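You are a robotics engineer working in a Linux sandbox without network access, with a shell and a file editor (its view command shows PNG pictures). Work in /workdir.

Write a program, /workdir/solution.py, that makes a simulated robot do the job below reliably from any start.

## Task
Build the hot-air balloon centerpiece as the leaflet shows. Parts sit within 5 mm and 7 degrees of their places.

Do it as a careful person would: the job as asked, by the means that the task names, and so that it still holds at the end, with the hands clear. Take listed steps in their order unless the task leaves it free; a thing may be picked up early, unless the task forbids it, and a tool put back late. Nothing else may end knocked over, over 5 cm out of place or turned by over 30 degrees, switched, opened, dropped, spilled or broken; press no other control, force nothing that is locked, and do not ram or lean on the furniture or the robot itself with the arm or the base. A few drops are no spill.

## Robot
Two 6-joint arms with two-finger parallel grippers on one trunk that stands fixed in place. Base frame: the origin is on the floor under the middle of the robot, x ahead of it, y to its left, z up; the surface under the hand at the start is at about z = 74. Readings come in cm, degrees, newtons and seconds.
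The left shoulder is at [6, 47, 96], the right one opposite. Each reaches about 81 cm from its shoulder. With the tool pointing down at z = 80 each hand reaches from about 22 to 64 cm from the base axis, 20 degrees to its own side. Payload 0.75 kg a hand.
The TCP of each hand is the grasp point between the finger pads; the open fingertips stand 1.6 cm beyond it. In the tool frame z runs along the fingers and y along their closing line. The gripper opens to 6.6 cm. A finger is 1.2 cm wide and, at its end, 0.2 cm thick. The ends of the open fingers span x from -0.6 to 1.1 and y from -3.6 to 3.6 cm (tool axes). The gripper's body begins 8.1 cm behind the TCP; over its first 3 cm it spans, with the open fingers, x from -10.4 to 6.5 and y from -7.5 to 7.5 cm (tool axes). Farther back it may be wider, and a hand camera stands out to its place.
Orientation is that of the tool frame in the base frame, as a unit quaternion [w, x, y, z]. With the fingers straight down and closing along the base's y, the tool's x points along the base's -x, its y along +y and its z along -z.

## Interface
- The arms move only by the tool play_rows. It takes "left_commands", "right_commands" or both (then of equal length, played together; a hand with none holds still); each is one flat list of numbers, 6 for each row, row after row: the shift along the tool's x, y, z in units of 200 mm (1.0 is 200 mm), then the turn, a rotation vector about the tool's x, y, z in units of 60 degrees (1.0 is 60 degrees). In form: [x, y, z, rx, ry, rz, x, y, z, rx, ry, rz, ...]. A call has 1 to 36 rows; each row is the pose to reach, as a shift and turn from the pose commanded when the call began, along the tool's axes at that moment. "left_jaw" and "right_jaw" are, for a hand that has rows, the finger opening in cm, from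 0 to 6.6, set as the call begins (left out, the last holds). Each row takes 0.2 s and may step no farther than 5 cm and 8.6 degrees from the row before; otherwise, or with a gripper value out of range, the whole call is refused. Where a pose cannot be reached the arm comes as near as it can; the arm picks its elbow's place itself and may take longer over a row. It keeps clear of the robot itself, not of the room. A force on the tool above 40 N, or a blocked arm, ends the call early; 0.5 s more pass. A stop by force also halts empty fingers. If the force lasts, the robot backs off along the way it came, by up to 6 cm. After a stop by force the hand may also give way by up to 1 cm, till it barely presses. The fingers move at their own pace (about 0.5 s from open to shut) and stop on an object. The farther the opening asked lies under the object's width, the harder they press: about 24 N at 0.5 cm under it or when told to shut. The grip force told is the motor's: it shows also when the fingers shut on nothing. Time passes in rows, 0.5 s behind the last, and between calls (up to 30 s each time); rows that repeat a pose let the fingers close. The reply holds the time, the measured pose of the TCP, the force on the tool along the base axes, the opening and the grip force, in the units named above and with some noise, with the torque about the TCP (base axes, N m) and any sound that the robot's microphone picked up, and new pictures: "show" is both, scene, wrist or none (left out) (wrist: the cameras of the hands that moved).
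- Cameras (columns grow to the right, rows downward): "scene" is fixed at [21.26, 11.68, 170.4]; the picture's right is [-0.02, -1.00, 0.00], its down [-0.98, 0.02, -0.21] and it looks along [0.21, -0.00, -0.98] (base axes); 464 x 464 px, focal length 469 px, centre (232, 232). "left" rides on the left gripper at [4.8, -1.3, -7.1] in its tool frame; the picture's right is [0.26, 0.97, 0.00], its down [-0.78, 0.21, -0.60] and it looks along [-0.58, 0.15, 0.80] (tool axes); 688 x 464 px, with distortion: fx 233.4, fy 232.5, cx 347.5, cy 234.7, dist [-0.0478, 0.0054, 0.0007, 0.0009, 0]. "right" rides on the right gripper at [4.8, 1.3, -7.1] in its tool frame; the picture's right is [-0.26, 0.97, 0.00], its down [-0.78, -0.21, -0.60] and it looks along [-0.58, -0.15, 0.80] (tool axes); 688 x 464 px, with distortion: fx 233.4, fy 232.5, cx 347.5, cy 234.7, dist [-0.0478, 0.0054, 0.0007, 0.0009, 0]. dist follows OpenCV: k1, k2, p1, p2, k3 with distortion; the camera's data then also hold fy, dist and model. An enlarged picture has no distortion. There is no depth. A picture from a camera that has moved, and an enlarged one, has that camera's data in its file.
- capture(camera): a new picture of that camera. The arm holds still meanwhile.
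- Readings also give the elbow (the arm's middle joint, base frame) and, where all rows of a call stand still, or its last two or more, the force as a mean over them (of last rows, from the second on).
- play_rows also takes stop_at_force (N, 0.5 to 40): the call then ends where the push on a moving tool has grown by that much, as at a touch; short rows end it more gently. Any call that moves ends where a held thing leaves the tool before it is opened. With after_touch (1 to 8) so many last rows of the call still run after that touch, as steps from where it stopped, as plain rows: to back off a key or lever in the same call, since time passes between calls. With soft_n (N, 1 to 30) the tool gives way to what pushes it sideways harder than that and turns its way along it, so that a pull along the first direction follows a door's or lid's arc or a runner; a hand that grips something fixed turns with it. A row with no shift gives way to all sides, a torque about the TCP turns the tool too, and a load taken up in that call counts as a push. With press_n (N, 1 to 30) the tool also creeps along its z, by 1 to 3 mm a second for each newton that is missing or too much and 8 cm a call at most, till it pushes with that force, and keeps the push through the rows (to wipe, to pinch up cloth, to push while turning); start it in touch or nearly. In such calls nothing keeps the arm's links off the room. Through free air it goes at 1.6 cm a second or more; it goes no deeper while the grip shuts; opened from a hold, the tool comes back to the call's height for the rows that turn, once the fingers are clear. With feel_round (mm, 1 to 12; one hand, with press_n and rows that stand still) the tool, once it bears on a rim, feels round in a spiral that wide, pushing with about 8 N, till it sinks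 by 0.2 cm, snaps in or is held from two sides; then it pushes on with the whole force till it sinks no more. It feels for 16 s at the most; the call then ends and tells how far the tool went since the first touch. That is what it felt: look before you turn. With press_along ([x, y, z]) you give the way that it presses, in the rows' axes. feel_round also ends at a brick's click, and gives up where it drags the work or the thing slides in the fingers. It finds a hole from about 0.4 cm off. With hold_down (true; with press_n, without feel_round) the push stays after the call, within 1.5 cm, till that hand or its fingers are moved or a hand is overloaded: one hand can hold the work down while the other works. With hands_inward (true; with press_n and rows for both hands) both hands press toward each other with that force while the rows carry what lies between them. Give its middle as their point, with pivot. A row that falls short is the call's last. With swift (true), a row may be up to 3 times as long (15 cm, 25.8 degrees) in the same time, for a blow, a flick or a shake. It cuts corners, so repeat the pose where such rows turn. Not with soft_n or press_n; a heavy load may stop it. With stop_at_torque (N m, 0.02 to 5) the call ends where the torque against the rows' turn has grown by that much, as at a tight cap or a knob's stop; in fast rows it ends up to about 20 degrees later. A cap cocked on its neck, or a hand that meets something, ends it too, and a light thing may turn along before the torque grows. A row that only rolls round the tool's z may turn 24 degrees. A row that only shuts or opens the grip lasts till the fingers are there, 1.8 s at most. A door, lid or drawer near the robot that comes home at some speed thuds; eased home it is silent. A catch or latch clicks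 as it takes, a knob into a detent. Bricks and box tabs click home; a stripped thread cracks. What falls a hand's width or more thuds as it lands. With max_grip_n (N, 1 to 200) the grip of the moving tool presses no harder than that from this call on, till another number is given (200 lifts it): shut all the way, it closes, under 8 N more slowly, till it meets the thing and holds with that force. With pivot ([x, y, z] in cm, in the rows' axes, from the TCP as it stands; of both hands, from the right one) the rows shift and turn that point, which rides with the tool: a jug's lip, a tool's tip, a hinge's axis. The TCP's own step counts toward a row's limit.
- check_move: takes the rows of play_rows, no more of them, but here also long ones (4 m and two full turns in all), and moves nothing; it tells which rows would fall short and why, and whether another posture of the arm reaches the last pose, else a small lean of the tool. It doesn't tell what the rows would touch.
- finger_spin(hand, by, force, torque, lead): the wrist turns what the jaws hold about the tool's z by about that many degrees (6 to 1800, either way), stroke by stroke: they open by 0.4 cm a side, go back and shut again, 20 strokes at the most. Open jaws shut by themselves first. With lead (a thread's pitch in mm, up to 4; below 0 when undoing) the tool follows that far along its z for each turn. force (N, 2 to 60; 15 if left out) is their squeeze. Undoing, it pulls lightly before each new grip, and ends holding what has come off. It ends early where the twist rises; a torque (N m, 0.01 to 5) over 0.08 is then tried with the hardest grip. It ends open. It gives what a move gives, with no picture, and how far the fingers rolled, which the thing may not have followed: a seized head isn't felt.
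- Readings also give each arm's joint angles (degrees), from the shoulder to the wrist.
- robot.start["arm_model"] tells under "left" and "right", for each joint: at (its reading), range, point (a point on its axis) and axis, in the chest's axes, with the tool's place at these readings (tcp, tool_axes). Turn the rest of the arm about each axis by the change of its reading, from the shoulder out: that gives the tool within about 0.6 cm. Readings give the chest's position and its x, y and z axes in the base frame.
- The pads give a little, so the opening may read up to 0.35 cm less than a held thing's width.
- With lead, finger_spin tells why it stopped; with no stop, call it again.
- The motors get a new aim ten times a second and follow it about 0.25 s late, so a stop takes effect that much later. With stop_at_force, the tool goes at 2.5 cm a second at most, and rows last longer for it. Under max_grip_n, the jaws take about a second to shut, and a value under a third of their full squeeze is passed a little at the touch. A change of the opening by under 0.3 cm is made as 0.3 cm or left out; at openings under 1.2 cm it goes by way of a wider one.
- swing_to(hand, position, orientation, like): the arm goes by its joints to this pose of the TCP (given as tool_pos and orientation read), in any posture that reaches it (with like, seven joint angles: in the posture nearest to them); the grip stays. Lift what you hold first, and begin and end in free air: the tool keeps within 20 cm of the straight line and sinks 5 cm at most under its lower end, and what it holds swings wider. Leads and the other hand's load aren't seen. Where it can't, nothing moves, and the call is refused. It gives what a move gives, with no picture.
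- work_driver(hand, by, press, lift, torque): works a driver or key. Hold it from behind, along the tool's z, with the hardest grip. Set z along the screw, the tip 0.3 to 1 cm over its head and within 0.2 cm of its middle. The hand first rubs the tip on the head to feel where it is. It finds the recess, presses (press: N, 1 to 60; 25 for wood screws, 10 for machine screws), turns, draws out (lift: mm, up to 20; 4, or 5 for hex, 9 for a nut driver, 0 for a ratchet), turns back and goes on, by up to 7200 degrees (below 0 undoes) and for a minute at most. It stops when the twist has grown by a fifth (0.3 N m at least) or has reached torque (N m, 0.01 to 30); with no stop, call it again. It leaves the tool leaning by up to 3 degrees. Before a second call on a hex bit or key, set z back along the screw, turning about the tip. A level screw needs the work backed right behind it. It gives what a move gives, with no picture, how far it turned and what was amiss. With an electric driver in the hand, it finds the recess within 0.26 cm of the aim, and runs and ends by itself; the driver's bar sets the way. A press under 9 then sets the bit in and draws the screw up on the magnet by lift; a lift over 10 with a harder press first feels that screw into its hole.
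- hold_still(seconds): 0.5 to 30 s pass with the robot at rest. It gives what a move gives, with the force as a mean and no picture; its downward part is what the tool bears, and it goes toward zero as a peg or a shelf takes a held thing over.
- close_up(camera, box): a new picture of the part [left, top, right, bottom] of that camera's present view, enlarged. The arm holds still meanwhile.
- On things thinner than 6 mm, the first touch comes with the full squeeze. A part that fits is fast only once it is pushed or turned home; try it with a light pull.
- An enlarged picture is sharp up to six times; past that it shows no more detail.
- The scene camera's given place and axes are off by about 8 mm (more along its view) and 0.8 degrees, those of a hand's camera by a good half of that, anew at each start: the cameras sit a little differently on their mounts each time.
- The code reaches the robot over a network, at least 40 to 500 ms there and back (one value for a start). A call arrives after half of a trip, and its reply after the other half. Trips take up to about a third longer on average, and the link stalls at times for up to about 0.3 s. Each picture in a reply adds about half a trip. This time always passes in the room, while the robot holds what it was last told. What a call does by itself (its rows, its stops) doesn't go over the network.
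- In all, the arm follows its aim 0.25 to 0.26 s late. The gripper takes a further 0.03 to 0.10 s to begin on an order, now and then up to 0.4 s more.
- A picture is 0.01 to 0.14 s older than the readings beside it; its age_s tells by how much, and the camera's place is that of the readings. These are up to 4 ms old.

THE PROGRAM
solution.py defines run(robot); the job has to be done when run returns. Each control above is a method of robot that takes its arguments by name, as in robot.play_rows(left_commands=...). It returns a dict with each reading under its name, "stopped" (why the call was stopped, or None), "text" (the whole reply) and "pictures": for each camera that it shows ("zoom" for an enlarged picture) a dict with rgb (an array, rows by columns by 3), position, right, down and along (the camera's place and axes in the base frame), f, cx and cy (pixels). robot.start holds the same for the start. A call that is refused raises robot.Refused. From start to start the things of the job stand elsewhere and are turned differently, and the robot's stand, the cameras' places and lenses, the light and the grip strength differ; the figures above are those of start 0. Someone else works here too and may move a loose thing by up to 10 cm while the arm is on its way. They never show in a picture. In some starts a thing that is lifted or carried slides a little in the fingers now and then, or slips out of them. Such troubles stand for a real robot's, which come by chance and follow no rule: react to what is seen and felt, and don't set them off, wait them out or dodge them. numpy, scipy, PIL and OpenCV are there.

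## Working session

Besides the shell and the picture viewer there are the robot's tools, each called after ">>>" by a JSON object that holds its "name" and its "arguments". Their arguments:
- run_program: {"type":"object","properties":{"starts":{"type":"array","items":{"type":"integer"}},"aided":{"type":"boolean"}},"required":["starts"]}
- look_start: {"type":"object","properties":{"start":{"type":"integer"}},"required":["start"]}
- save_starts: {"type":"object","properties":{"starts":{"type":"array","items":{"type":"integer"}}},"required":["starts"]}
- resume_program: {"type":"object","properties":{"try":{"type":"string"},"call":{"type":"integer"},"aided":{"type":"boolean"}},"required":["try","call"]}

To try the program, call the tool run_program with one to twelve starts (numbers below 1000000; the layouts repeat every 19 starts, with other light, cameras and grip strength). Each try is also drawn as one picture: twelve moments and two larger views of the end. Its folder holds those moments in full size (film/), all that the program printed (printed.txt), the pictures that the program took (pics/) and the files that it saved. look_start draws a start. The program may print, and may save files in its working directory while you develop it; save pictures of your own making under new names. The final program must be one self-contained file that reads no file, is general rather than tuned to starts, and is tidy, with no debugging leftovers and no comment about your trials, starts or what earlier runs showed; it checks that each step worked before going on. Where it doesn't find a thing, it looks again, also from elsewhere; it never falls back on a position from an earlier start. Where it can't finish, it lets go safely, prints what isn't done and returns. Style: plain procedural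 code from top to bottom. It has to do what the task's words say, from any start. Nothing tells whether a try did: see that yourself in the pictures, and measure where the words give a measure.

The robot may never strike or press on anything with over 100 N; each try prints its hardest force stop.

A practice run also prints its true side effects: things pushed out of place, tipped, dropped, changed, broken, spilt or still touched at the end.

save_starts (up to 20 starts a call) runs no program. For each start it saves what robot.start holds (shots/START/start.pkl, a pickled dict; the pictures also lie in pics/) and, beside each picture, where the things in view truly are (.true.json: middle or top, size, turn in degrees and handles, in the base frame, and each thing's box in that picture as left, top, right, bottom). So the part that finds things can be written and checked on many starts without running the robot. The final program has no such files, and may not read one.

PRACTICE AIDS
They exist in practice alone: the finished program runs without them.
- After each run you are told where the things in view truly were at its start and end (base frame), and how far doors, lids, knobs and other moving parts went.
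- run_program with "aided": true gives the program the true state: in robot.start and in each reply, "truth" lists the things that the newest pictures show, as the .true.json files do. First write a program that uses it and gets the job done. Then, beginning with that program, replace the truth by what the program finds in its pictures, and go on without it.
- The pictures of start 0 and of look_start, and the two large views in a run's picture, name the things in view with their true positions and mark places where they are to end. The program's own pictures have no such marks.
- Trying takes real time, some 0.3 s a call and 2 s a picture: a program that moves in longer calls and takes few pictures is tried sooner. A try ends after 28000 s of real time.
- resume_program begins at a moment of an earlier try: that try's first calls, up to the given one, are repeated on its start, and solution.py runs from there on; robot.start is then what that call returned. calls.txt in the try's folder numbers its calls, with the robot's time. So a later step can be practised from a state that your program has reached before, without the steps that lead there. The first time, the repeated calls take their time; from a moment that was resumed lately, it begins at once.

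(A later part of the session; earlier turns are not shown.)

```bash
cd /workdir; ls; cat build.sh; wc -l src/*; cat src/10_base* src/20_arm* src/30_move* src/35_room*
```

```text
__pycache__
build.sh
cal1.py
cal2.py
cal3.py
devlib.py
dv.py
hz.py
last.sh
lg.sh
lv.sh
mont.py
pics
plot.py
runs
shots
sm.py
sol.py
solution.py
src
start0
tmp
vis0.py
cd /workdir; cat src/*.py > sol.py
   86 src/10_base.py
   92 src/20_arm.py
   84 src/30_move.py
  167 src/35_room.py
   75 src/40_see.py
  242 src/42_edges.py
  156 src/50_parts.py
   56 src/60_cal.py
  206 src/70_find.py
  235 src/80_handle.py
  134 src/85_insert.py
   40 src/90_main.py
 1573 total
import cv2
import numpy as np
from scipy.spatial.transform import Rotation

TABLE = 74.0
UP = np.array([0.0, 0.0, 1.0])
SIDES = ("left", "right")


# ---------------------------------------------------------------- poses

def rotation(vector):
    """The rotation matrix of a rotation vector in degrees."""
    return cv2.Rodrigues(np.radians(np.array(vector, float)))[0]


def pose(place=(0, 0, 0), turn=(0, 0, 0)):
    T = np.eye(4)
    T[:3, :3] = rotation(turn)
    T[:3, 3] = place
    return T


def inv(T):
    return np.linalg.inv(T)


def apply(T, points):
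    return np.asarray(points, float) @ T[:3, :3].T + T[:3, 3]


def nudged(T, step):
    """T shifted by step[:3] and turned about its own origin by step[3:], in base axes."""
    N = T.copy()
    N[:3, 3] += step[:3]
    if len(step) > 3:
        N[:3, :3] = rotation(step[3:6]) @ T[:3, :3]
    return N


def step_to(A, B):
    """The step for which nudged(A, step) is B."""
    R = B[:3, :3] @ A[:3, :3].T
    axis = np.array([R[2, 1] - R[1, 2], R[0, 2] - R[2, 0], R[1, 0] - R[0, 1]]) / 2
    sine, cosine = norm(axis), (np.trace(R) - 1) / 2
    if sine < 1e-6 and cosine < 0:
        turn = cv2.Rodrigues(R)[0].ravel()
    else:
        turn = axis * np.arctan2(sine, cosine) / max(sine, 1e-12)
    return np.r_[B[:3, 3] - A[:3, 3], np.degrees(turn)]


def norm(v):
    return np.linalg.norm(v, axis=-1)


def unit(v):
    return v / (norm(v)[..., None] + 1e-12)


def wrap(angle, period=360.0):
    return (angle + period / 2) % period - period / 2


def yaw_of(T):
    return np.degrees(np.arctan2(T[1, 0] - T[0, 1], T[0, 0] + T[1, 1]))


def tilt_of(T):
    return np.degrees(np.arccos(np.clip(T[2, 2], -1, 1)))


def levelled(T):
    return pose(T[:3, 3], (0, 0, yaw_of(T)))


def lifted(T, height):
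    return nudged(T, height * UP)


def slopes(function, x, steps):
    """The value of a function at x and its Jacobian by forward differences."""
    value = function(x)
    columns = [(function(x + h * e) - value) / h for h, e in zip(steps, np.eye(len(x)))]
    return value, np.array(columns).T


# ---------------------------------------------------------------- arm geometry

JOINTS = [0, 1, 3, 4, 5, 6]
WRIST_TO_TOOL = np.array([[0.0, 0, 1], [0, 1, 0], [-1, 0, 0]])


def about(axis, angle):
    c, s = np.cos(angle), np.sin(angle)
    if axis == "x":
        return np.array([[1, 0, 0], [0, c, -s], [0, s, c]])
    if axis == "y":
        return np.array([[c, 0, s], [0, 1, 0], [-s, 0, c]])
    return np.array([[c, -s, 0], [s, c, 0], [0, 0, 1]])


def make_arm(start, side):
    model = start["arm_model"][side]
    shoulder, elbow, wrist = (np.array(model["point"][i]) for i in (1, 3, 5))
    mirror = model["axis"][0][2]
    at = np.array(model["at"])[JOINTS]
    outward = about("z", np.radians(mirror * at[0]))[:, 0]
    upper = elbow - shoulder
    return {
        "side": side,
        "shoulder": shoulder + start["chest position"],
        "links": (norm(upper), norm(wrist - elbow), norm(np.array(model["tcp"]) - wrist)),
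        "bend": np.arctan2(upper @ outward, upper[2]) - np.radians(at[1]),
        "signs": np.array([mirror, 1, 1, mirror, 1, mirror]),
        "limits": np.array(model["range"])[JOINTS],
        "errors": np.zeros(15),
        "sag": np.zeros(6),
        "band": np.array([0.27, 0.7, 0.4, 0.15, 0.15, 0.3]),
        "doubt": np.tile(np.diag([0.3, 0.02]), (6, 1, 1)),
        "load": None,
    }


def forward(arm, q):
    """The pose of the TCP that the motors report at the joint angles q."""
    a = np.radians(q * arm["signs"])
    upper, fore, hand = arm["links"]
    R = about("z", a[0])
    place = arm["shoulder"] + R @ about("y", a[1] + arm["bend"])[:, 2] * upper
    R = R @ about("y", a[1] + a[2] - np.pi / 2)
    place = place + R[:, 0] * fore
    R = R @ about("x", a[3]) @ about("y", a[4]) @ about("x", a[5])
    T = np.eye(4)
    T[:3, :3] = R @ WRIST_TO_TOOL
    T[:3, 3] = place + R[:, 0] * hand
    return T


def backward(arm, T):
    """The joint angles for a reported pose; out of reach, the arm is stretched toward it."""
    upper, fore, hand = arm["links"]
    wrist = T[:3, 3] - hand * T[:3, 2] - arm["shoulder"]
    span = np.clip(norm(wrist), 5.0, upper + fore - 0.07)
    slope = np.arctan2(norm(wrist[:2]), wrist[2])
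    first = slope - np.arccos(min(1, (upper ** 2 + span ** 2 - fore ** 2) / (2 * upper * span)))
    second = slope + np.arccos(min(1, (fore ** 2 + span ** 2 - upper ** 2) / (2 * fore * span)))
    waist = np.arctan2(wrist[1], wrist[0])
    M = (about("z", waist) @ about("y", second - np.pi / 2)).T @ T[:3, :3] @ WRIST_TO_TOOL.T
    a = [waist, first - arm["bend"], second - first + arm["bend"], np.arctan2(M[1, 0], -M[2, 0]),
         np.arccos(np.clip(M[0, 0], -1, 1)), np.arctan2(M[0, 1], M[0, 2])]
    return np.degrees(a) * arm["signs"]


def true_tool(arm, q, errors=None):
    """Where the TCP truly is. The errors are six joint offsets, a base shift and the camera's mount."""
    errors = arm["errors"] if errors is None else errors
    return nudged(forward(arm, q + errors[:6]), errors[6:9])


def camera_on_tool(arm, errors=None):
    errors = arm["errors"] if errors is None else errors
    return pose(errors[9:12], errors[12:15]) @ arm["camera"]


def tool(arm):
    return true_tool(arm, arm["q"])


def joints_for(arm, T):
    return backward(arm, nudged(T, -arm["errors"][6:9])) - arm["errors"][:6]


def ease(arm, q):
    """How many degrees a posture keeps from the joint limits and from a stretched elbow or wrist."""
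    low, high = arm["limits"].T
    return min((q - low).min() - 2, (high - q).min() - 2, q[2] - 24, q[4] - 8, 130 - abs(q[3]))


# ---------------------------------------------------------------- moving against the joints' friction

def take_readings(arm, reply):
    """Refines the coarsely rounded joint angles with the finely read place of the TCP."""
    q = np.array(reply[arm["side"] + "_joint angles"])[JOINTS]
    place, J = slopes(lambda x: forward(arm, x)[:3, 3], q, [0.01] * 6)
    miss = reply[arm["side"] + "_tool_pos"] - place
    arm["q"] = q + J.T @ np.linalg.solve(J @ J.T + 0.02 * np.eye(3), miss)
    arm["gap"] = reply[arm["side"] + "_finger_gap"]


def note_reply(job, reply):
    job["reply"] = reply
    for arm in job["arms"].values():
        take_readings(arm, reply)


def start_afresh(job, arm):
    """Commands the pose that the arm is in, after rows that it could not follow."""
    side = arm["side"]
    place, turn, angles = (job["reply"][side + key] for key in ("_tool_pos", "_orientation", "_joint angles"))
    arm["command"] = pose(place, Rotation.from_quat(np.roll(turn, -1)).as_rotvec(degrees=True))
    arm["doubt"][:, 0, 0] += 0.3
    if not job["reply"]["stopped"]:
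        try:
            note_reply(job, job["robot"].swing_to(hand=side, position=place, orientation=turn, like=angles))
        except job["robot"].Refused:
            pass


def play(job, arm, aims, **options):
    """Plays joint aims as rows, in as many calls as it takes. Tells why it was stopped, if it was."""
    side, poses = arm["side"], []
    last = backward(arm, arm["command"])
    for aim in np.clip(aims, arm["limits"][:, 0] + (1, 1, 19, 1, 1, 1), arm["limits"][:, 1] - 1):
        step = step_to(forward(arm, last), forward(arm, aim))
        count = int(max(norm(step[:3]) / 3.6, norm(step[3:]) / 7.0)) + 1
        poses += [forward(arm, last + (aim - last) * (k + 1) / count) for k in range(count)]
        last = aim
    while poses:
        rows, origin = [], inv(arm["command"])
        while poses and len(rows) < 36 and (not rows or norm(rows[-1][3:]) < 2.5):
            arm["command"] = poses.pop(0)
            rows.append(step_to(np.eye(4), origin @ arm["command"]) / [20, 20, 20, 60, 60, 60])
        options[side + "_commands"] = np.ravel(rows).tolist()
        reply = job["robot"].play_rows(**options)
        options.pop(side + "_jaw", None)
        note_reply(job, reply)
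        if reply["stopped"] or "out of reach" in reply["text"]:
            start_afresh(job, arm)
            return reply["stopped"] or "out of reach"
    return None


def learn_friction(arm, aim, way, travel):
    """Updates each joint's sag and dead band from where it came to rest."""
    for j in range(6):
        P = arm["doubt"][j] + np.diag([2e-3, 2e-5]) * (1 + abs(travel[j]))
        miss = arm["q"][j] - (aim[j] + arm["sag"][j] - way[j] * arm["band"][j])
        if travel[j] * way[j] > 0.08 or miss * way[j] < 0:
            H = np.array([1.0, -way[j]])
            gain = P @ H / (H @ P @ H + 0.012 + 0.002 * abs(travel[j]))
            arm["sag"][j] += gain[0] * miss
            arm["band"][j] = np.clip(arm["band"][j] + gain[1] * miss, 0.05, 1.3)
            P = P - np.outer(gain, H @ P)
        arm["doubt"][j] = P


def follow(job, arm, path, free=True, **options):
    """Goes through joint angles, leading each joint by its dead band, and ends slack inside it."""
    before = arm["q"]
    reached, way, aims = before, np.zeros(6), []
    for q in path:
        moving = np.abs(q - reached) > 0.02
        way = np.where(moving, np.sign(q - reached), way)
        reached = np.where(moving, q, reached)
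        aims.append(q - arm["sag"] + way * arm["band"])
    aim = aims[-1]
    stopped = play(job, arm, aims + [aim, aim, path[-1] - arm["sag"]], **options)
    if free and not stopped:
        learn_friction(arm, aim, way, (arm["q"] - before) * (np.sign(path[-1] - before) == way))
    return stopped


# ---------------------------------------------------------------- keeping clear
# The arms are covered with balls (x, y, z, radius). A thing is covered with upright blocks
# (middle, half sizes, corner radius) in its own frame.

FINGER_BALLS = np.array([(0.3 + way * x, y, z, r) for way in (1, -1) for x, y, z, r in [
    (0.28, 0.15, 1.3, 0.28), (0.45, 0.33, 0.7, 0.38), (0.65, 0.55, -0.1, 0.52), (0.85, 0.85, -1.2, 0.75),
    (1.15, 1.25, -2.7, 1.05), (1.55, 1.7, -4.8, 1.45), (1.5, 1.8, -7.0, 1.6)]])
BODY_BALLS = np.array([(x, y, -9.8, 2.1) for x in (-1.3, 1.3) for y in (-6, -3, 0, 3, 6)] + [
    (4.9, -1.2, -8.0, 1.7), (4.9, 1.2, -8.0, 1.7), (-4.5, 0, -11, 2.9), (-8, -1.2, -11, 2.9), (-8, 1.2, -11, 2.9),
    (-6, 0, -14.5, 3.0), (-10, 0, -13.5, 3.3), (0, 0, -13.5, 4.0), (0, 0, -17, 4.0), (0, 0, -20.5, 4.0)])


def hand_balls(gap):
    finger = FINGER_BALLS + (0, gap / 2, 0, 0)
    return np.vstack([finger, finger * (1, -1, 1, 1), BODY_BALLS])


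def thing_balls(thing):
    a = np.arange(12) * np.pi / 6 + np.pi / 4
    outward = np.c_[np.cos(a), np.sin(a)]
    return np.array([(*(block[:2] + np.sign(way) * (block[3:5] - block[6]) + way * block[6]), z, 0.2)
                     for block in thing["blocks"] for way in outward
                     for z in block[2] + block[5] * np.linspace(-1, 1, int(block[5]) + 2)])


def moved_balls(T, balls):
    return np.c_[apply(T, balls[:, :3]), balls[:, 3]]


def arm_balls(arm, q, gap, load=None):
    T, a = true_tool(arm, q), np.radians(q * arm["signs"])
    wrist = apply(T, (0, 0, -arm["links"][2]))
    elbow = arm["shoulder"] + about("z", a[0]) @ about("y", a[1] + arm["bend"])[:, 2] * arm["links"][0]
    links = np.vstack([np.linspace(wrist, elbow, 7)[1:], np.linspace(elbow, arm["shoulder"], 5)[1:-1]])
    own = hand_balls(gap) if load is None else np.vstack([hand_balls(gap), load])
    return np.vstack([moved_balls(T, own), np.c_[links, [4.5, 3.5, 3.5, 4.5, 6, 6, 5.5, 5.5, 5.5]]])


def distances(things, points):
    """How far points lie from the nearest of these things; below zero is inside."""
    least = np.full(points.shape[:-1], 99.0)
    for thing in things:
        blocks = thing["blocks"]
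        out = np.abs(apply(inv(thing["pose"]), points)[..., None, :] - blocks[:, :3]) - blocks[:, 3:6]
        flat = out[..., :2] + blocks[:, 6:]
        out = np.stack([norm(np.maximum(flat, 0)) + np.minimum(flat.max(-1), 0) - blocks[:, 6], out[..., 2]], -1)
        least = np.minimum(least, (norm(np.maximum(out, 0)) + np.minimum(out.max(-1), 0)).min(-1))
    return least


def known(job):
    return [thing for thing in job["things"].values() if thing["pose"] is not None]


def standing(job, *but):
    """The things that no hand holds."""
    skip = [arm["load"] for arm in job["arms"].values()] + list(but)
    return [thing for thing in known(job) if not any(thing is other for other in skip)]


def other_arm(job, arm):
    return job["arms"][SIDES[arm["side"] == SIDES[0]]]


def load_balls(arm):
    return moved_balls(arm["grip"], thing_balls(arm["load"])) if arm["load"] else None


def room(job, arm, postures, gap=None, but=(), laden=True):
    """For each posture, how far the arm and its load keep from everything else."""
    load = load_balls(arm) if laden else None
    balls = np.array([arm_balls(arm, q, arm["gap"] if gap is None else gap, load) for q in postures])
    least = (distances(standing(job, *but) + job["room"], balls[..., :3]) - balls[..., 3]).min(1)
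    other = other_arm(job, arm)
    theirs = arm_balls(other, other["q"], other["gap"], load_balls(other))
    apart = norm(balls[:, :, None, :3] - theirs[:, :3]) - balls[:, :, None, 3] - theirs[:, 3]
    return np.minimum(least, apart.min((1, 2)) - 1.5)


def in_sight(eye, points, balls, things):
    """Which of the points the eye sees past these balls and things."""
    rays, length = unit(points - eye), norm(points - eye)
    balls = balls[norm(balls[:, :3] - eye) > balls[:, 3] + 0.3]
    along = np.clip(rays @ (balls[:, :3] - eye).T, 0, length[:, None] - 0.3)
    free = (norm(eye + rays[:, None] * along[..., None] - balls[:, :3]) > balls[:, 3]).all(1)
    back = np.minimum(np.cumsum(np.linspace(0.3, 0.8, 36)), length[:, None])
    return free & (distances(things, points[:, None] - rays[:, None] * back[..., None]) > -0.03).all(1)


def all_balls(job):
    return np.vstack([arm_balls(arm, arm["q"], arm["gap"]) for arm in job["arms"].values()])


def in_steps(corners, size):
    """A way through joint space in steps of at most this many degrees, easing in and out of each leg."""
    path = []
    for a, b in zip(corners, corners[1:]):
        count = int(np.abs((b - a) * (1, 1, 1, 0.6, 0.6, 0.4)).max() / size * 1.3) + 1
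        along = np.arange(1, count + 1) / count
        path += [a + (b - a) * s for s in along - np.sin(2 * np.pi * along) / (8 * np.pi)]
    return path


def travel(job, arm, goal, **options):
    """Goes to a posture by the simplest way that keeps clear. Tells whether it got there."""
    start, gap = arm["q"], max(arm["gap"], options.get(arm["side"] + "_jaw", 0))
    ends = room(job, arm, [start, goal], gap)
    heights = (0, 3, 6, 10, 15, 21)
    far = norm((forward(arm, goal) - forward(arm, start))[:2, 3]) > 4
    rise, fall = (far * max(0, TABLE + 5.5 - arm_balls(arm, q, gap, load_balls(arm))[:, 2].min()) for q in (start, goal))
    ways = sorted(((up, down, back) for up in heights for down in heights for back in (0, 10, 20)),
                  key=lambda way: way[0] + way[1] + 1.5 * way[2])
    best = (-9.0, None)
    for up, down, back in ways:
        corners = [start, joints_for(arm, lifted(tool(arm), rise + up)),
                   joints_for(arm, lifted(true_tool(arm, goal), fall + down)), goal]
        if back:
            T = true_tool(arm, (corners[1] + corners[2]) / 2)
            corners.insert(2, joints_for(arm, nudged(T, back * unit((arm["shoulder"] - T[:3, 3]) * (1, 1, 0)))))
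        if min(ease(arm, q) for q in corners[1:-1]) < min(0, ease(arm, start) - 0.1):
            continue
        corners = [start] + [b for a, b in zip(corners, corners[1:-1]) if np.abs(b - a).max() > 0.1] + [goal]
        path = in_steps(corners, 2.0)
        places = np.array([forward(arm, q)[:3, 3] for q in path])
        wanted = np.min([ends[0] + 0.3 * norm(places - forward(arm, start)[:3, 3]) - 0.2, 2.0 + 0 * places[:, 0],
                         ends[1] + 0.3 * norm(places - places[-1]) - 0.2], 0)
        best = max(best, ((room(job, arm, path, gap) - wanted).min(), corners), key=lambda each: each[0])
        if best[0] >= 0:
            break
    if best[0] < -0.7:
        return False
    return not follow(job, arm, in_steps(best[1], 2.5 if arm["load"] else 4.0), **options)


def bearing(arm, place):
    return np.degrees(np.arctan2(place[1] - arm["shoulder"][1], place[0] - arm["shoulder"][0]))


def pointing(place, heading, slant=0.0, roll=0.0):
    """A frame whose z points down, slanted toward a heading, and whose x points away from that heading."""
    T = pose(place)
    T[:3, :3] = about("z", np.radians(heading)) @ about("y", np.radians(180 - slant)) @ about("z", np.radians(roll))
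    return T


def aim_camera(job, arm, points, heading, slant, distance, roll=0.0, but=()):
    """Brings a hand's camera to where it sees some points well, as near the asked viewpoint as can be."""
    middle, camera = (points.min(0) + points.max(0)) / 2, camera_on_tool(arm)
    options = sorted((abs(turn) / 30 + abs(lean) / 12 + (far - 1) * 4 + abs(spin) / 60 + aside / 60, turn, lean, far, spin, aside)
                     for turn in (0, 15, -15, 30, -30, 50, -50, 75, -75) for lean in (0, 10, -10, 22, 36)
                     for far in (1, 1.25, 1.6) for spin in (0, 30, -30, 60, -60, 90, -90, 180) for aside in (9, 20, 33))
    other, rated = other_arm(job, arm), []
    theirs = arm_balls(other, other["q"], other["gap"])
    for cost, turn, lean, far, spin, aside in options:
        if len(rated) > 3 and cost > min(rated, key=lambda each: each[0])[0]:
            break
        T = pointing(middle, heading + turn, slant + lean, roll + spin) @ pose((0, 0, -distance * far), (0, aside, 0))
        T = T @ pose(-camera[:3, 3])
        q = joints_for(arm, T)
        if ease(arm, q) < 3 or room(job, arm, [q])[0] < 2.0:
            continue
        local = apply(inv(T @ camera), points)
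        framed = (np.abs(local[:, :2]) < local[:, 2:] * (1.2, 0.85)).all(1)
        seen = in_sight((T @ camera)[:3, 3], points, np.vstack([theirs, arm_balls(arm, q, arm["gap"])]), standing(job, *but))
        rated.append((cost + 10 * (1 - np.mean(framed & seen)), q))
    return any(travel(job, arm, q) for _, q in sorted(rated, key=lambda each: each[0])[:4])
```

```bash
cd /workdir; cat src/40_see* src/42_edges*
```

```text
# ---------------------------------------------------------------- pictures

def camera_pose(picture):
    u, _, v = np.linalg.svd(np.array([picture["right"], picture["down"], picture["along"]], float).T)
    T = pose(picture["position"])
    T[:3, :3] = u @ v
    return T


def make_view(job, picture, arm):
    view = {"rgb": picture["rgb"].astype(np.float32) + 10, "f": picture["f"], "blurred": {}, "drift": np.zeros(6),
            "centre": np.array([picture["cx"], picture["cy"]]) - 0.5, "pose": camera_pose(picture)}
    if arm:
        view["q"] = arm["q"] = backward(arm, view["pose"] @ inv(arm["camera"]))
        view["pose"] = tool(arm) @ camera_on_tool(arm)
    view["balls"] = all_balls(job)
    return view


def zoom(job, arm, points, margin=1.0):
    """An enlarged picture round some points, from a hand's camera or (arm None) the scene's."""
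    name = arm["side"] if arm else "scene"
    lens = job["lenses"][name]
    camera = tool(arm) @ camera_on_tool(arm) if arm else camera_pose(lens)
    local = apply(inv(camera), np.reshape(points, (-1, 3)))
    depth = np.maximum(local[:, 2:], 2.0)
    flat = np.clip(local[:, :2] / depth, -1.6, 1.6)
    k1, k2 = lens.get("dist", (0, 0))[:2]
    square = (flat ** 2).sum(1, keepdims=True)
    pixels = flat * (1 + k1 * square + k2 * square ** 2) * lens["f"] + (lens["cx"], lens["cy"])
    pad = margin * lens["f"] / depth
    size = np.array(lens["rgb"].shape[1::-1])
    low, high = np.clip((pixels - pad).min(0), 0, size), np.clip((pixels + pad).max(0), 0, size)
    half = np.clip(((high - low) / size).max(), 1 / 6, 1) * size / 2
    middle = np.clip((low + high) / 2, half, size - half)
    box = [int(round(v)) for v in np.r_[middle - half, middle + half]]
    return make_view(job, job["robot"].close_up(camera=name, box=box)["pictures"]["zoom"], arm)


def project(view, points):
    local = (points - view["pose"][:3, 3]) @ view["pose"][:3, :3]
    return local[..., :2] / np.maximum(local[..., 2:], 0.1) * view["f"] + view["centre"]


def sight(view, pixels):
    """The directions in which the camera sees these pixels."""
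    flat = (np.asarray(pixels, float) - view["centre"]) / view["f"]
    return unit(np.concatenate([flat, np.ones_like(flat[..., :1])], -1) @ view["pose"][:3, :3].T)


def on_level(view, pixels, height):
    rays, eye = sight(view, pixels), view["pose"][:3, 3]
    return eye + rays * (height - eye[2]) / np.minimum(rays[..., 2:], -1e-3)


def pixels_per_cm(view, place):
    return view["f"] / max(3.0, (place - view["pose"][:3, 3]) @ view["pose"][:3, 2])


def blurred(view, sigma):
    key = round(sigma, 1)
    if key not in view["blurred"]:
        view["blurred"][key] = cv2.GaussianBlur(view["rgb"], (0, 0), key)
    return view["blurred"][key]


def sample(image, pixels):
    pixels = np.clip(pixels, -9999, 9999).astype(np.float32)
    return cv2.remap(image, pixels[..., 0], pixels[..., 1], cv2.INTER_LINEAR, borderMode=cv2.BORDER_REPLICATE)


def in_picture(view, pixels):
    return ((pixels > 3) & (pixels < np.array(view["rgb"].shape[1::-1]) - 8)).all(-1)


# ---------------------------------------------------------------- edge models
# A model is a function of the eye's place in the thing's own frame. It gives a row for each point on
# an edge: its place, its tangent, the colour that fades across it (from the left of the tangent to
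# its right, as seen), and how surely it shows.

LIGHT = np.array([1, 1, 1]) / 3
WOOD = np.array([1.3, -0.8, 0.0])
YELLOW = np.array([0.5, 0.4, -0.9])
RED = np.array([0.9, -0.6, -0.3])
ANY = np.zeros(3)


def edge_rows(points, tangents, colour):
    return np.hstack([points, tangents, np.tile([*colour, 1], (len(points), 1))])


def only(edges, showing):
    return np.c_[edges[:, :9], edges[:, 9] * showing]


def line(a, b, colour, count):
    a, b = np.array(a, float), np.array(b, float)
    along = (np.arange(count)[:, None] + 0.5) / count
    return edge_rows(a + (b - a) * along, np.tile(unit(b - a), (count, 1)), colour)


def polygon(corners, colour, counts):
    return np.vstack([line(a, b, colour, n) for a, b, n in zip(corners, np.roll(corners, -1, 0), counts) if n])


def rectangle(centre, half, colour, counts, corner, way=1):
    x, y = half
    ends = [(corner - x, -y), (x - corner, -y), (x, corner - y), (x, y - corner),
            (x - corner, y), (corner - x, y), (-x, y - corner), (-x, corner - y)]
    edges = polygon(np.c_[ends, np.zeros(8)] + centre, colour, [counts[0], 0, counts[1], 0] * 2)
    edges[:, 3:6] *= way
    return edges


def ring(centre, radius, colour, count, way=1):
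    a = (np.arange(count) + 0.5) * 2 * np.pi / count
    return edge_rows(np.array(centre) + radius * np.c_[np.cos(a), np.sin(a), 0 * a],
                     way * np.c_[-np.sin(a), np.cos(a), 0 * a], colour)


def facing(eye, edges, flare=0.0):
    """How squarely the wall under or over some level edges faces the eye."""
    return (unit(np.cross(edges[:, 3:6], UP) - flare * UP) * unit(eye - edges[:, :3])).sum(1)


def top_rim(eye, edges):
    """The upper rim of a wall. From below, only its near side shows."""
    above = eye[2] > edges[0, 2]
    return edges if above else only(edges, facing(eye, edges) > 0)


def low_rim(eye, edges, flare=0.0):
    """The lower rim of a wall, as far as it stands out against what lies behind."""
    above = eye[2] > edges[0, 2]
    return only(edges, facing(eye, edges, flare) * (1 if above else -1) > 0.03)


def flanks(eye, heights, radii, colour):
    """The two sides of an upright round thing with these radii, as the eye sees them."""
    radii = radii + 0 * heights
    flare = np.gradient(radii, heights)
    cosine = (radii + flare * (eye[2] - heights)) / max(norm(eye[:2]), 1e-3)
    sides = []
    for way in (1, -1):
        a = np.arctan2(eye[1], eye[0]) + way * np.arccos(np.clip(cosine, -0.99, 0.99))
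        outward = np.c_[np.cos(a), np.sin(a), 0 * a]
        side = edge_rows(outward * radii[:, None] + heights[:, None] * UP,
                         way * unit(outward * flare[:, None] + UP), colour)
        sides.append(only(side, np.abs(cosine) < 0.9))
    return np.vstack(sides)


def plate(eye, edges, half):
    """The outline and the creases of an upright plate, cut to edges that lie in the plane y = 0."""
    side = 1 if eye[1] > 0 else -1
    turned_to = ((eye - edges[:, :3]) * np.cross(edges[:, 3:6], (0, -1, 0))).sum(1) > 0
    rim, crease = edges.copy(), only(edges, 0.3 * turned_to)
    rim[:, 1] = np.where(turned_to, -side, side) * half
    rim[:, 3:6] *= -side
    crease[:, 1], crease[:, 6:9] = side * half, ANY
    return np.vstack([rim, crease])


def placed(edges, T):
    return np.hstack([apply(T, edges[:, :3]), edges[:, 3:6] @ T[:3, :3].T, edges[:, 6:]])


def edges_in(view, thing, T):
    """The edges of a thing at a pose that are turned to a camera, in the thing's own frame."""
    edges = thing["model"](apply(inv(T), view["pose"][:3, 3]))
    return edges[edges[:, 9] > 0]


def edge_pixels(view, edges):
    pixels = project(view, edges[:, :3])
    along = unit(project(view, edges[:, :3] + 0.01 * edges[:, 3:6]) - pixels)
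    return pixels, along, np.c_[-along[:, 1], along[:, 0]]


def fading(change, colours):
    """How much of its colour each edge loses across it; an edge of ANY colour takes any change."""
    return np.where(colours.any(-1), (change * colours).sum(-1), norm(change) * 0.55)


def match_edges(view, edges, reach):
    """Seeks each edge within reach pixels. Gives how far off it lies, its normal and how clear it is."""
    pixels, along, normal = edge_pixels(view, edges)
    scale = max(1.0, reach / 8)
    offsets = np.arange(-reach - 2 * scale, reach + 2.01 * scale, scale / 2)
    across = pixels[:, None] + normal[:, None] * offsets[:, None]
    image = blurred(view, 0.6 * scale)
    profile = sum(sample(image, across + along[:, None] * aside * scale) for aside in (-1.5, 0, 1.5))
    profile /= profile.mean(1, keepdims=True)
    drop, offsets = fading(profile[:, :-4] - profile[:, 4:], edges[:, None, 6:9]), offsets[2:-2]
    peak = (drop[:, 1:-1] >= drop[:, :-2]) & (drop[:, 1:-1] > drop[:, 2:])
    merit = peak * np.clip(drop[:, 1:-1], 0, 0.35) * np.exp(-0.75 * (offsets[1:-1] / reach) ** 2)
    best, rows = merit.argmax(1) + 1, np.arange(len(edges))
    a, b, c = drop[rows, best - 1], drop[rows, best], drop[rows, best + 1]
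    offset = offsets[best] + np.clip(0.5 * (a - c) / np.minimum(a - 2 * b + c, -1e-6), -1, 1) * scale / 2
    return offset, normal, np.clip((b - 0.04) / 0.12, 0, 1) * (merit.max(1) > 0) * in_picture(view, pixels)


def search(view, thing, T, span, turns=(0,), count=21):
    """The level shift and turn of T that lay a thing's edges best on the picture, and their merit."""
    grid = np.linspace(-span, span, count)
    shifts = np.array([(x, y, 0) for x in grid for y in grid])
    sigma = round(max(1.0, 0.6 * (grid[1] - grid[0]) * pixels_per_cm(view, T[:3, 3])), 1)
    if ("slope", sigma) not in view["blurred"]:
        image = np.log(blurred(view, sigma))
        view["blurred"]["slope", sigma] = np.dstack([cv2.Sobel(image, -1, 1, 0), cv2.Sobel(image, -1, 0, 1)]) * sigma
    best = (-9.0, T)
    for turn in turns:
        turned = nudged(T, [0, 0, 0, 0, 0, turn])
        edges = placed(edges_in(view, thing, turned), turned)
        normal, pixels = edge_pixels(view, edges)[2], project(view, edges[None, :, :3] + shifts[:, None])
        seen = in_picture(view, pixels)
        index = np.rint(pixels * seen[..., None]).astype(int)
        slope = view["blurred"]["slope", sigma][index[..., 1], index[..., 0]]
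        drop = fading(-slope[..., :3] * normal[:, :1] - slope[..., 3:] * normal[:, 1:], edges[:, 6:9])
        merit = (np.clip(drop, -0.5, 1) * seen) @ edges[:, 9] / edges[:, 9].sum()
        if merit.max() > best[0]:
            best = (merit.max(), nudged(turned, shifts[merit.argmax()]))
    return best


# ---------------------------------------------------------------- fitting things to pictures
# A body is a thing whose pose is known to within a spread: three shifts and three turns in the axes
# of some frame, and how far it is squashed along that frame's y. A view may drift by a spread, too.

def body(thing, spread, frame=None, squash=0.0):
    frame = pose(thing["pose"][:3, 3]) if frame is None else frame
    return {"thing": thing, "pose": thing["pose"], "frame": frame, "squash": squash,
            "spread": np.r_[spread, 0.04 * bool(squash)] + 1e-4}


def body_pose(each, x, squashed=False):
    T = each["frame"] @ pose(x[:3], x[3:6]) @ inv(each["frame"]) @ each["pose"]
    if squashed:
        across = T[:3, :3].T @ each["frame"][:3, 1]
        T[:3, :3] = T[:3, :3] @ (np.eye(3) + (x[6] - each["squash"]) * np.outer(across, across))
    return T


def visible_edges(job, view, each):
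    """The edges of a body that lie in a picture and that nothing hides."""
    edges = edges_in(view, each["thing"], each["pose"])
    points = apply(each["pose"], edges[:, :3])
    name = each["thing"]["name"]
    others = [other for other in known(job) if other["name"] != name and not (other["host"] == name and "stand" in name)]
    free = in_picture(view, project(view, points)) & in_sight(view["pose"][:3, 3], points, view["balls"], others)
    return edges[free], edges[free, 9].sum() / edges[:, 9].sum()


def adjust(views, bodies, pairs, x, spread, capture):
    """Moves the bodies and views, from x on, till the edges of each pair of them lie on the pictures."""
    for part in (1, 0.5, 0.25, 0.12, 0):
        rows = []
        for v, b, own in pairs:
            at, column = x[7 * b:][:7], 7 * len(bodies) + 6 * v
            view = dict(views[v], pose=nudged(views[v]["pose"], x[column:][:6]))
            T, frame = body_pose(bodies[b], at, True), bodies[b]["frame"]
            edges = placed(own, T)
            points, eye, axes = edges[:, :3], view["pose"][:3, 3], view["pose"][:3, :3]
            magnified = pixels_per_cm(view, points.mean(0))
            reach = int(np.clip(part * min(capture * magnified, 32), 3, 32))
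            offset, normal, clear = match_edges(view, edges, reach)
            local = (points - eye) @ axes
            pull = view["f"] / local[:, 2:] * np.c_[normal, -(normal * local[:, :2]).sum(1) / local[:, 2]] @ axes.T
            J = np.zeros((len(points), len(x)))
            J[:, 7 * b:7 * b + 7] = np.c_[pull @ frame[:3, :3],
                                          np.radians(np.cross(points - frame[:3, 3], pull)) @ frame[:3, :3],
                                          (pull @ frame[:3, 1]) * ((points - T[:3, 3]) @ frame[:3, 1])]
            J[:, column:column + 6] = -np.c_[pull, np.radians(np.cross(points - eye, pull))]
            slack = max(1.3, bodies[b]["thing"]["slack"] * magnified)
            rows.append(np.c_[np.tile([b, reach, slack], (len(own), 1)), own[:, 9], clear, offset, J * spread])
        rows = np.vstack(rows)
        (owner, reach, slack, shows, clear, offset), J = rows[:, :6].T, rows[:, 6:]
        step = np.zeros(len(x))
        for tightness in (2, 3, 4, 5, 5):
            scale = np.maximum(reach / tightness, slack / 2)
            weight = shows * clear / (1 + ((J @ step - offset) / scale) ** 2) ** 2 / np.maximum(scale, 1) ** 2 / 2
            knowledge = J.T @ (J * weight[:, None])
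            step = np.linalg.solve(knowledge + np.eye(len(x)), J.T @ (weight * offset) - x / spread)
        x = x + step * spread
    good = (np.abs(J @ step - offset) < slack) & (clear > 0.3)
    shares = np.array([shows[good & (owner == b)].sum() / max(shows[owner == b].sum(), 8) for b in range(len(bodies))])
    return x, shares, knowledge / np.outer(spread, spread)


def fit(job, views, bodies, tries=1, capture=0.4):
    """Fits bodies to views from several first guesses. Notes in each body its pose, the part of its
    edges that is in view, and the share of those that was found."""
    spread = np.concatenate([each["spread"] for each in bodies] + [view["drift"] + 1e-4 for view in views])
    chance, best = np.random.default_rng(0), (-99.0, np.zeros(len(spread)), np.zeros(len(bodies)), None)
    for attempt in range(tries + 1):
        x, pairs = best[1].copy(), []
        for b, each in enumerate(bodies):
            if attempt in (0, tries):
                seen = [visible_edges(job, view, dict(each, pose=body_pose(each, x[7 * b:]))) for view in views]
                each["edges"], each["in view"] = [edges for edges, _ in seen], max(part for _, part in seen)
            elif best[2][b] < 0.85:
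                scatter = np.minimum(each["spread"][:6], [capture] * 3 + [20] * 3) * chance.choice([0.5, 1, 1.5])
                x[7 * b:7 * b + 6] = chance.normal(size=6) * scatter
            pairs += [(v, b, edges) for v, edges in enumerate(each["edges"]) if len(edges) > 3]
        if pairs and (attempt in (0, tries) or best[2].min() < 0.85):
            x, shares, knowledge = adjust(views, bodies, pairs, x, spread, capture * (attempt < tries))
            merit = shares.sum() - 0.002 * ((x / spread) ** 2).sum()
            if merit > best[0] or attempt == tries:
                best = (merit, x, shares, knowledge)
    _, x, shares, knowledge = best
    for b, each in enumerate(bodies):
        each.update(found=body_pose(each, x[7 * b:]), share=shares[b], x=x[7 * b:7 * b + 7])
        if knowledge is not None:
            each["knowledge"] = knowledge[7 * b:7 * b + 6, 7 * b:7 * b + 6]
    return bodies[0]
```

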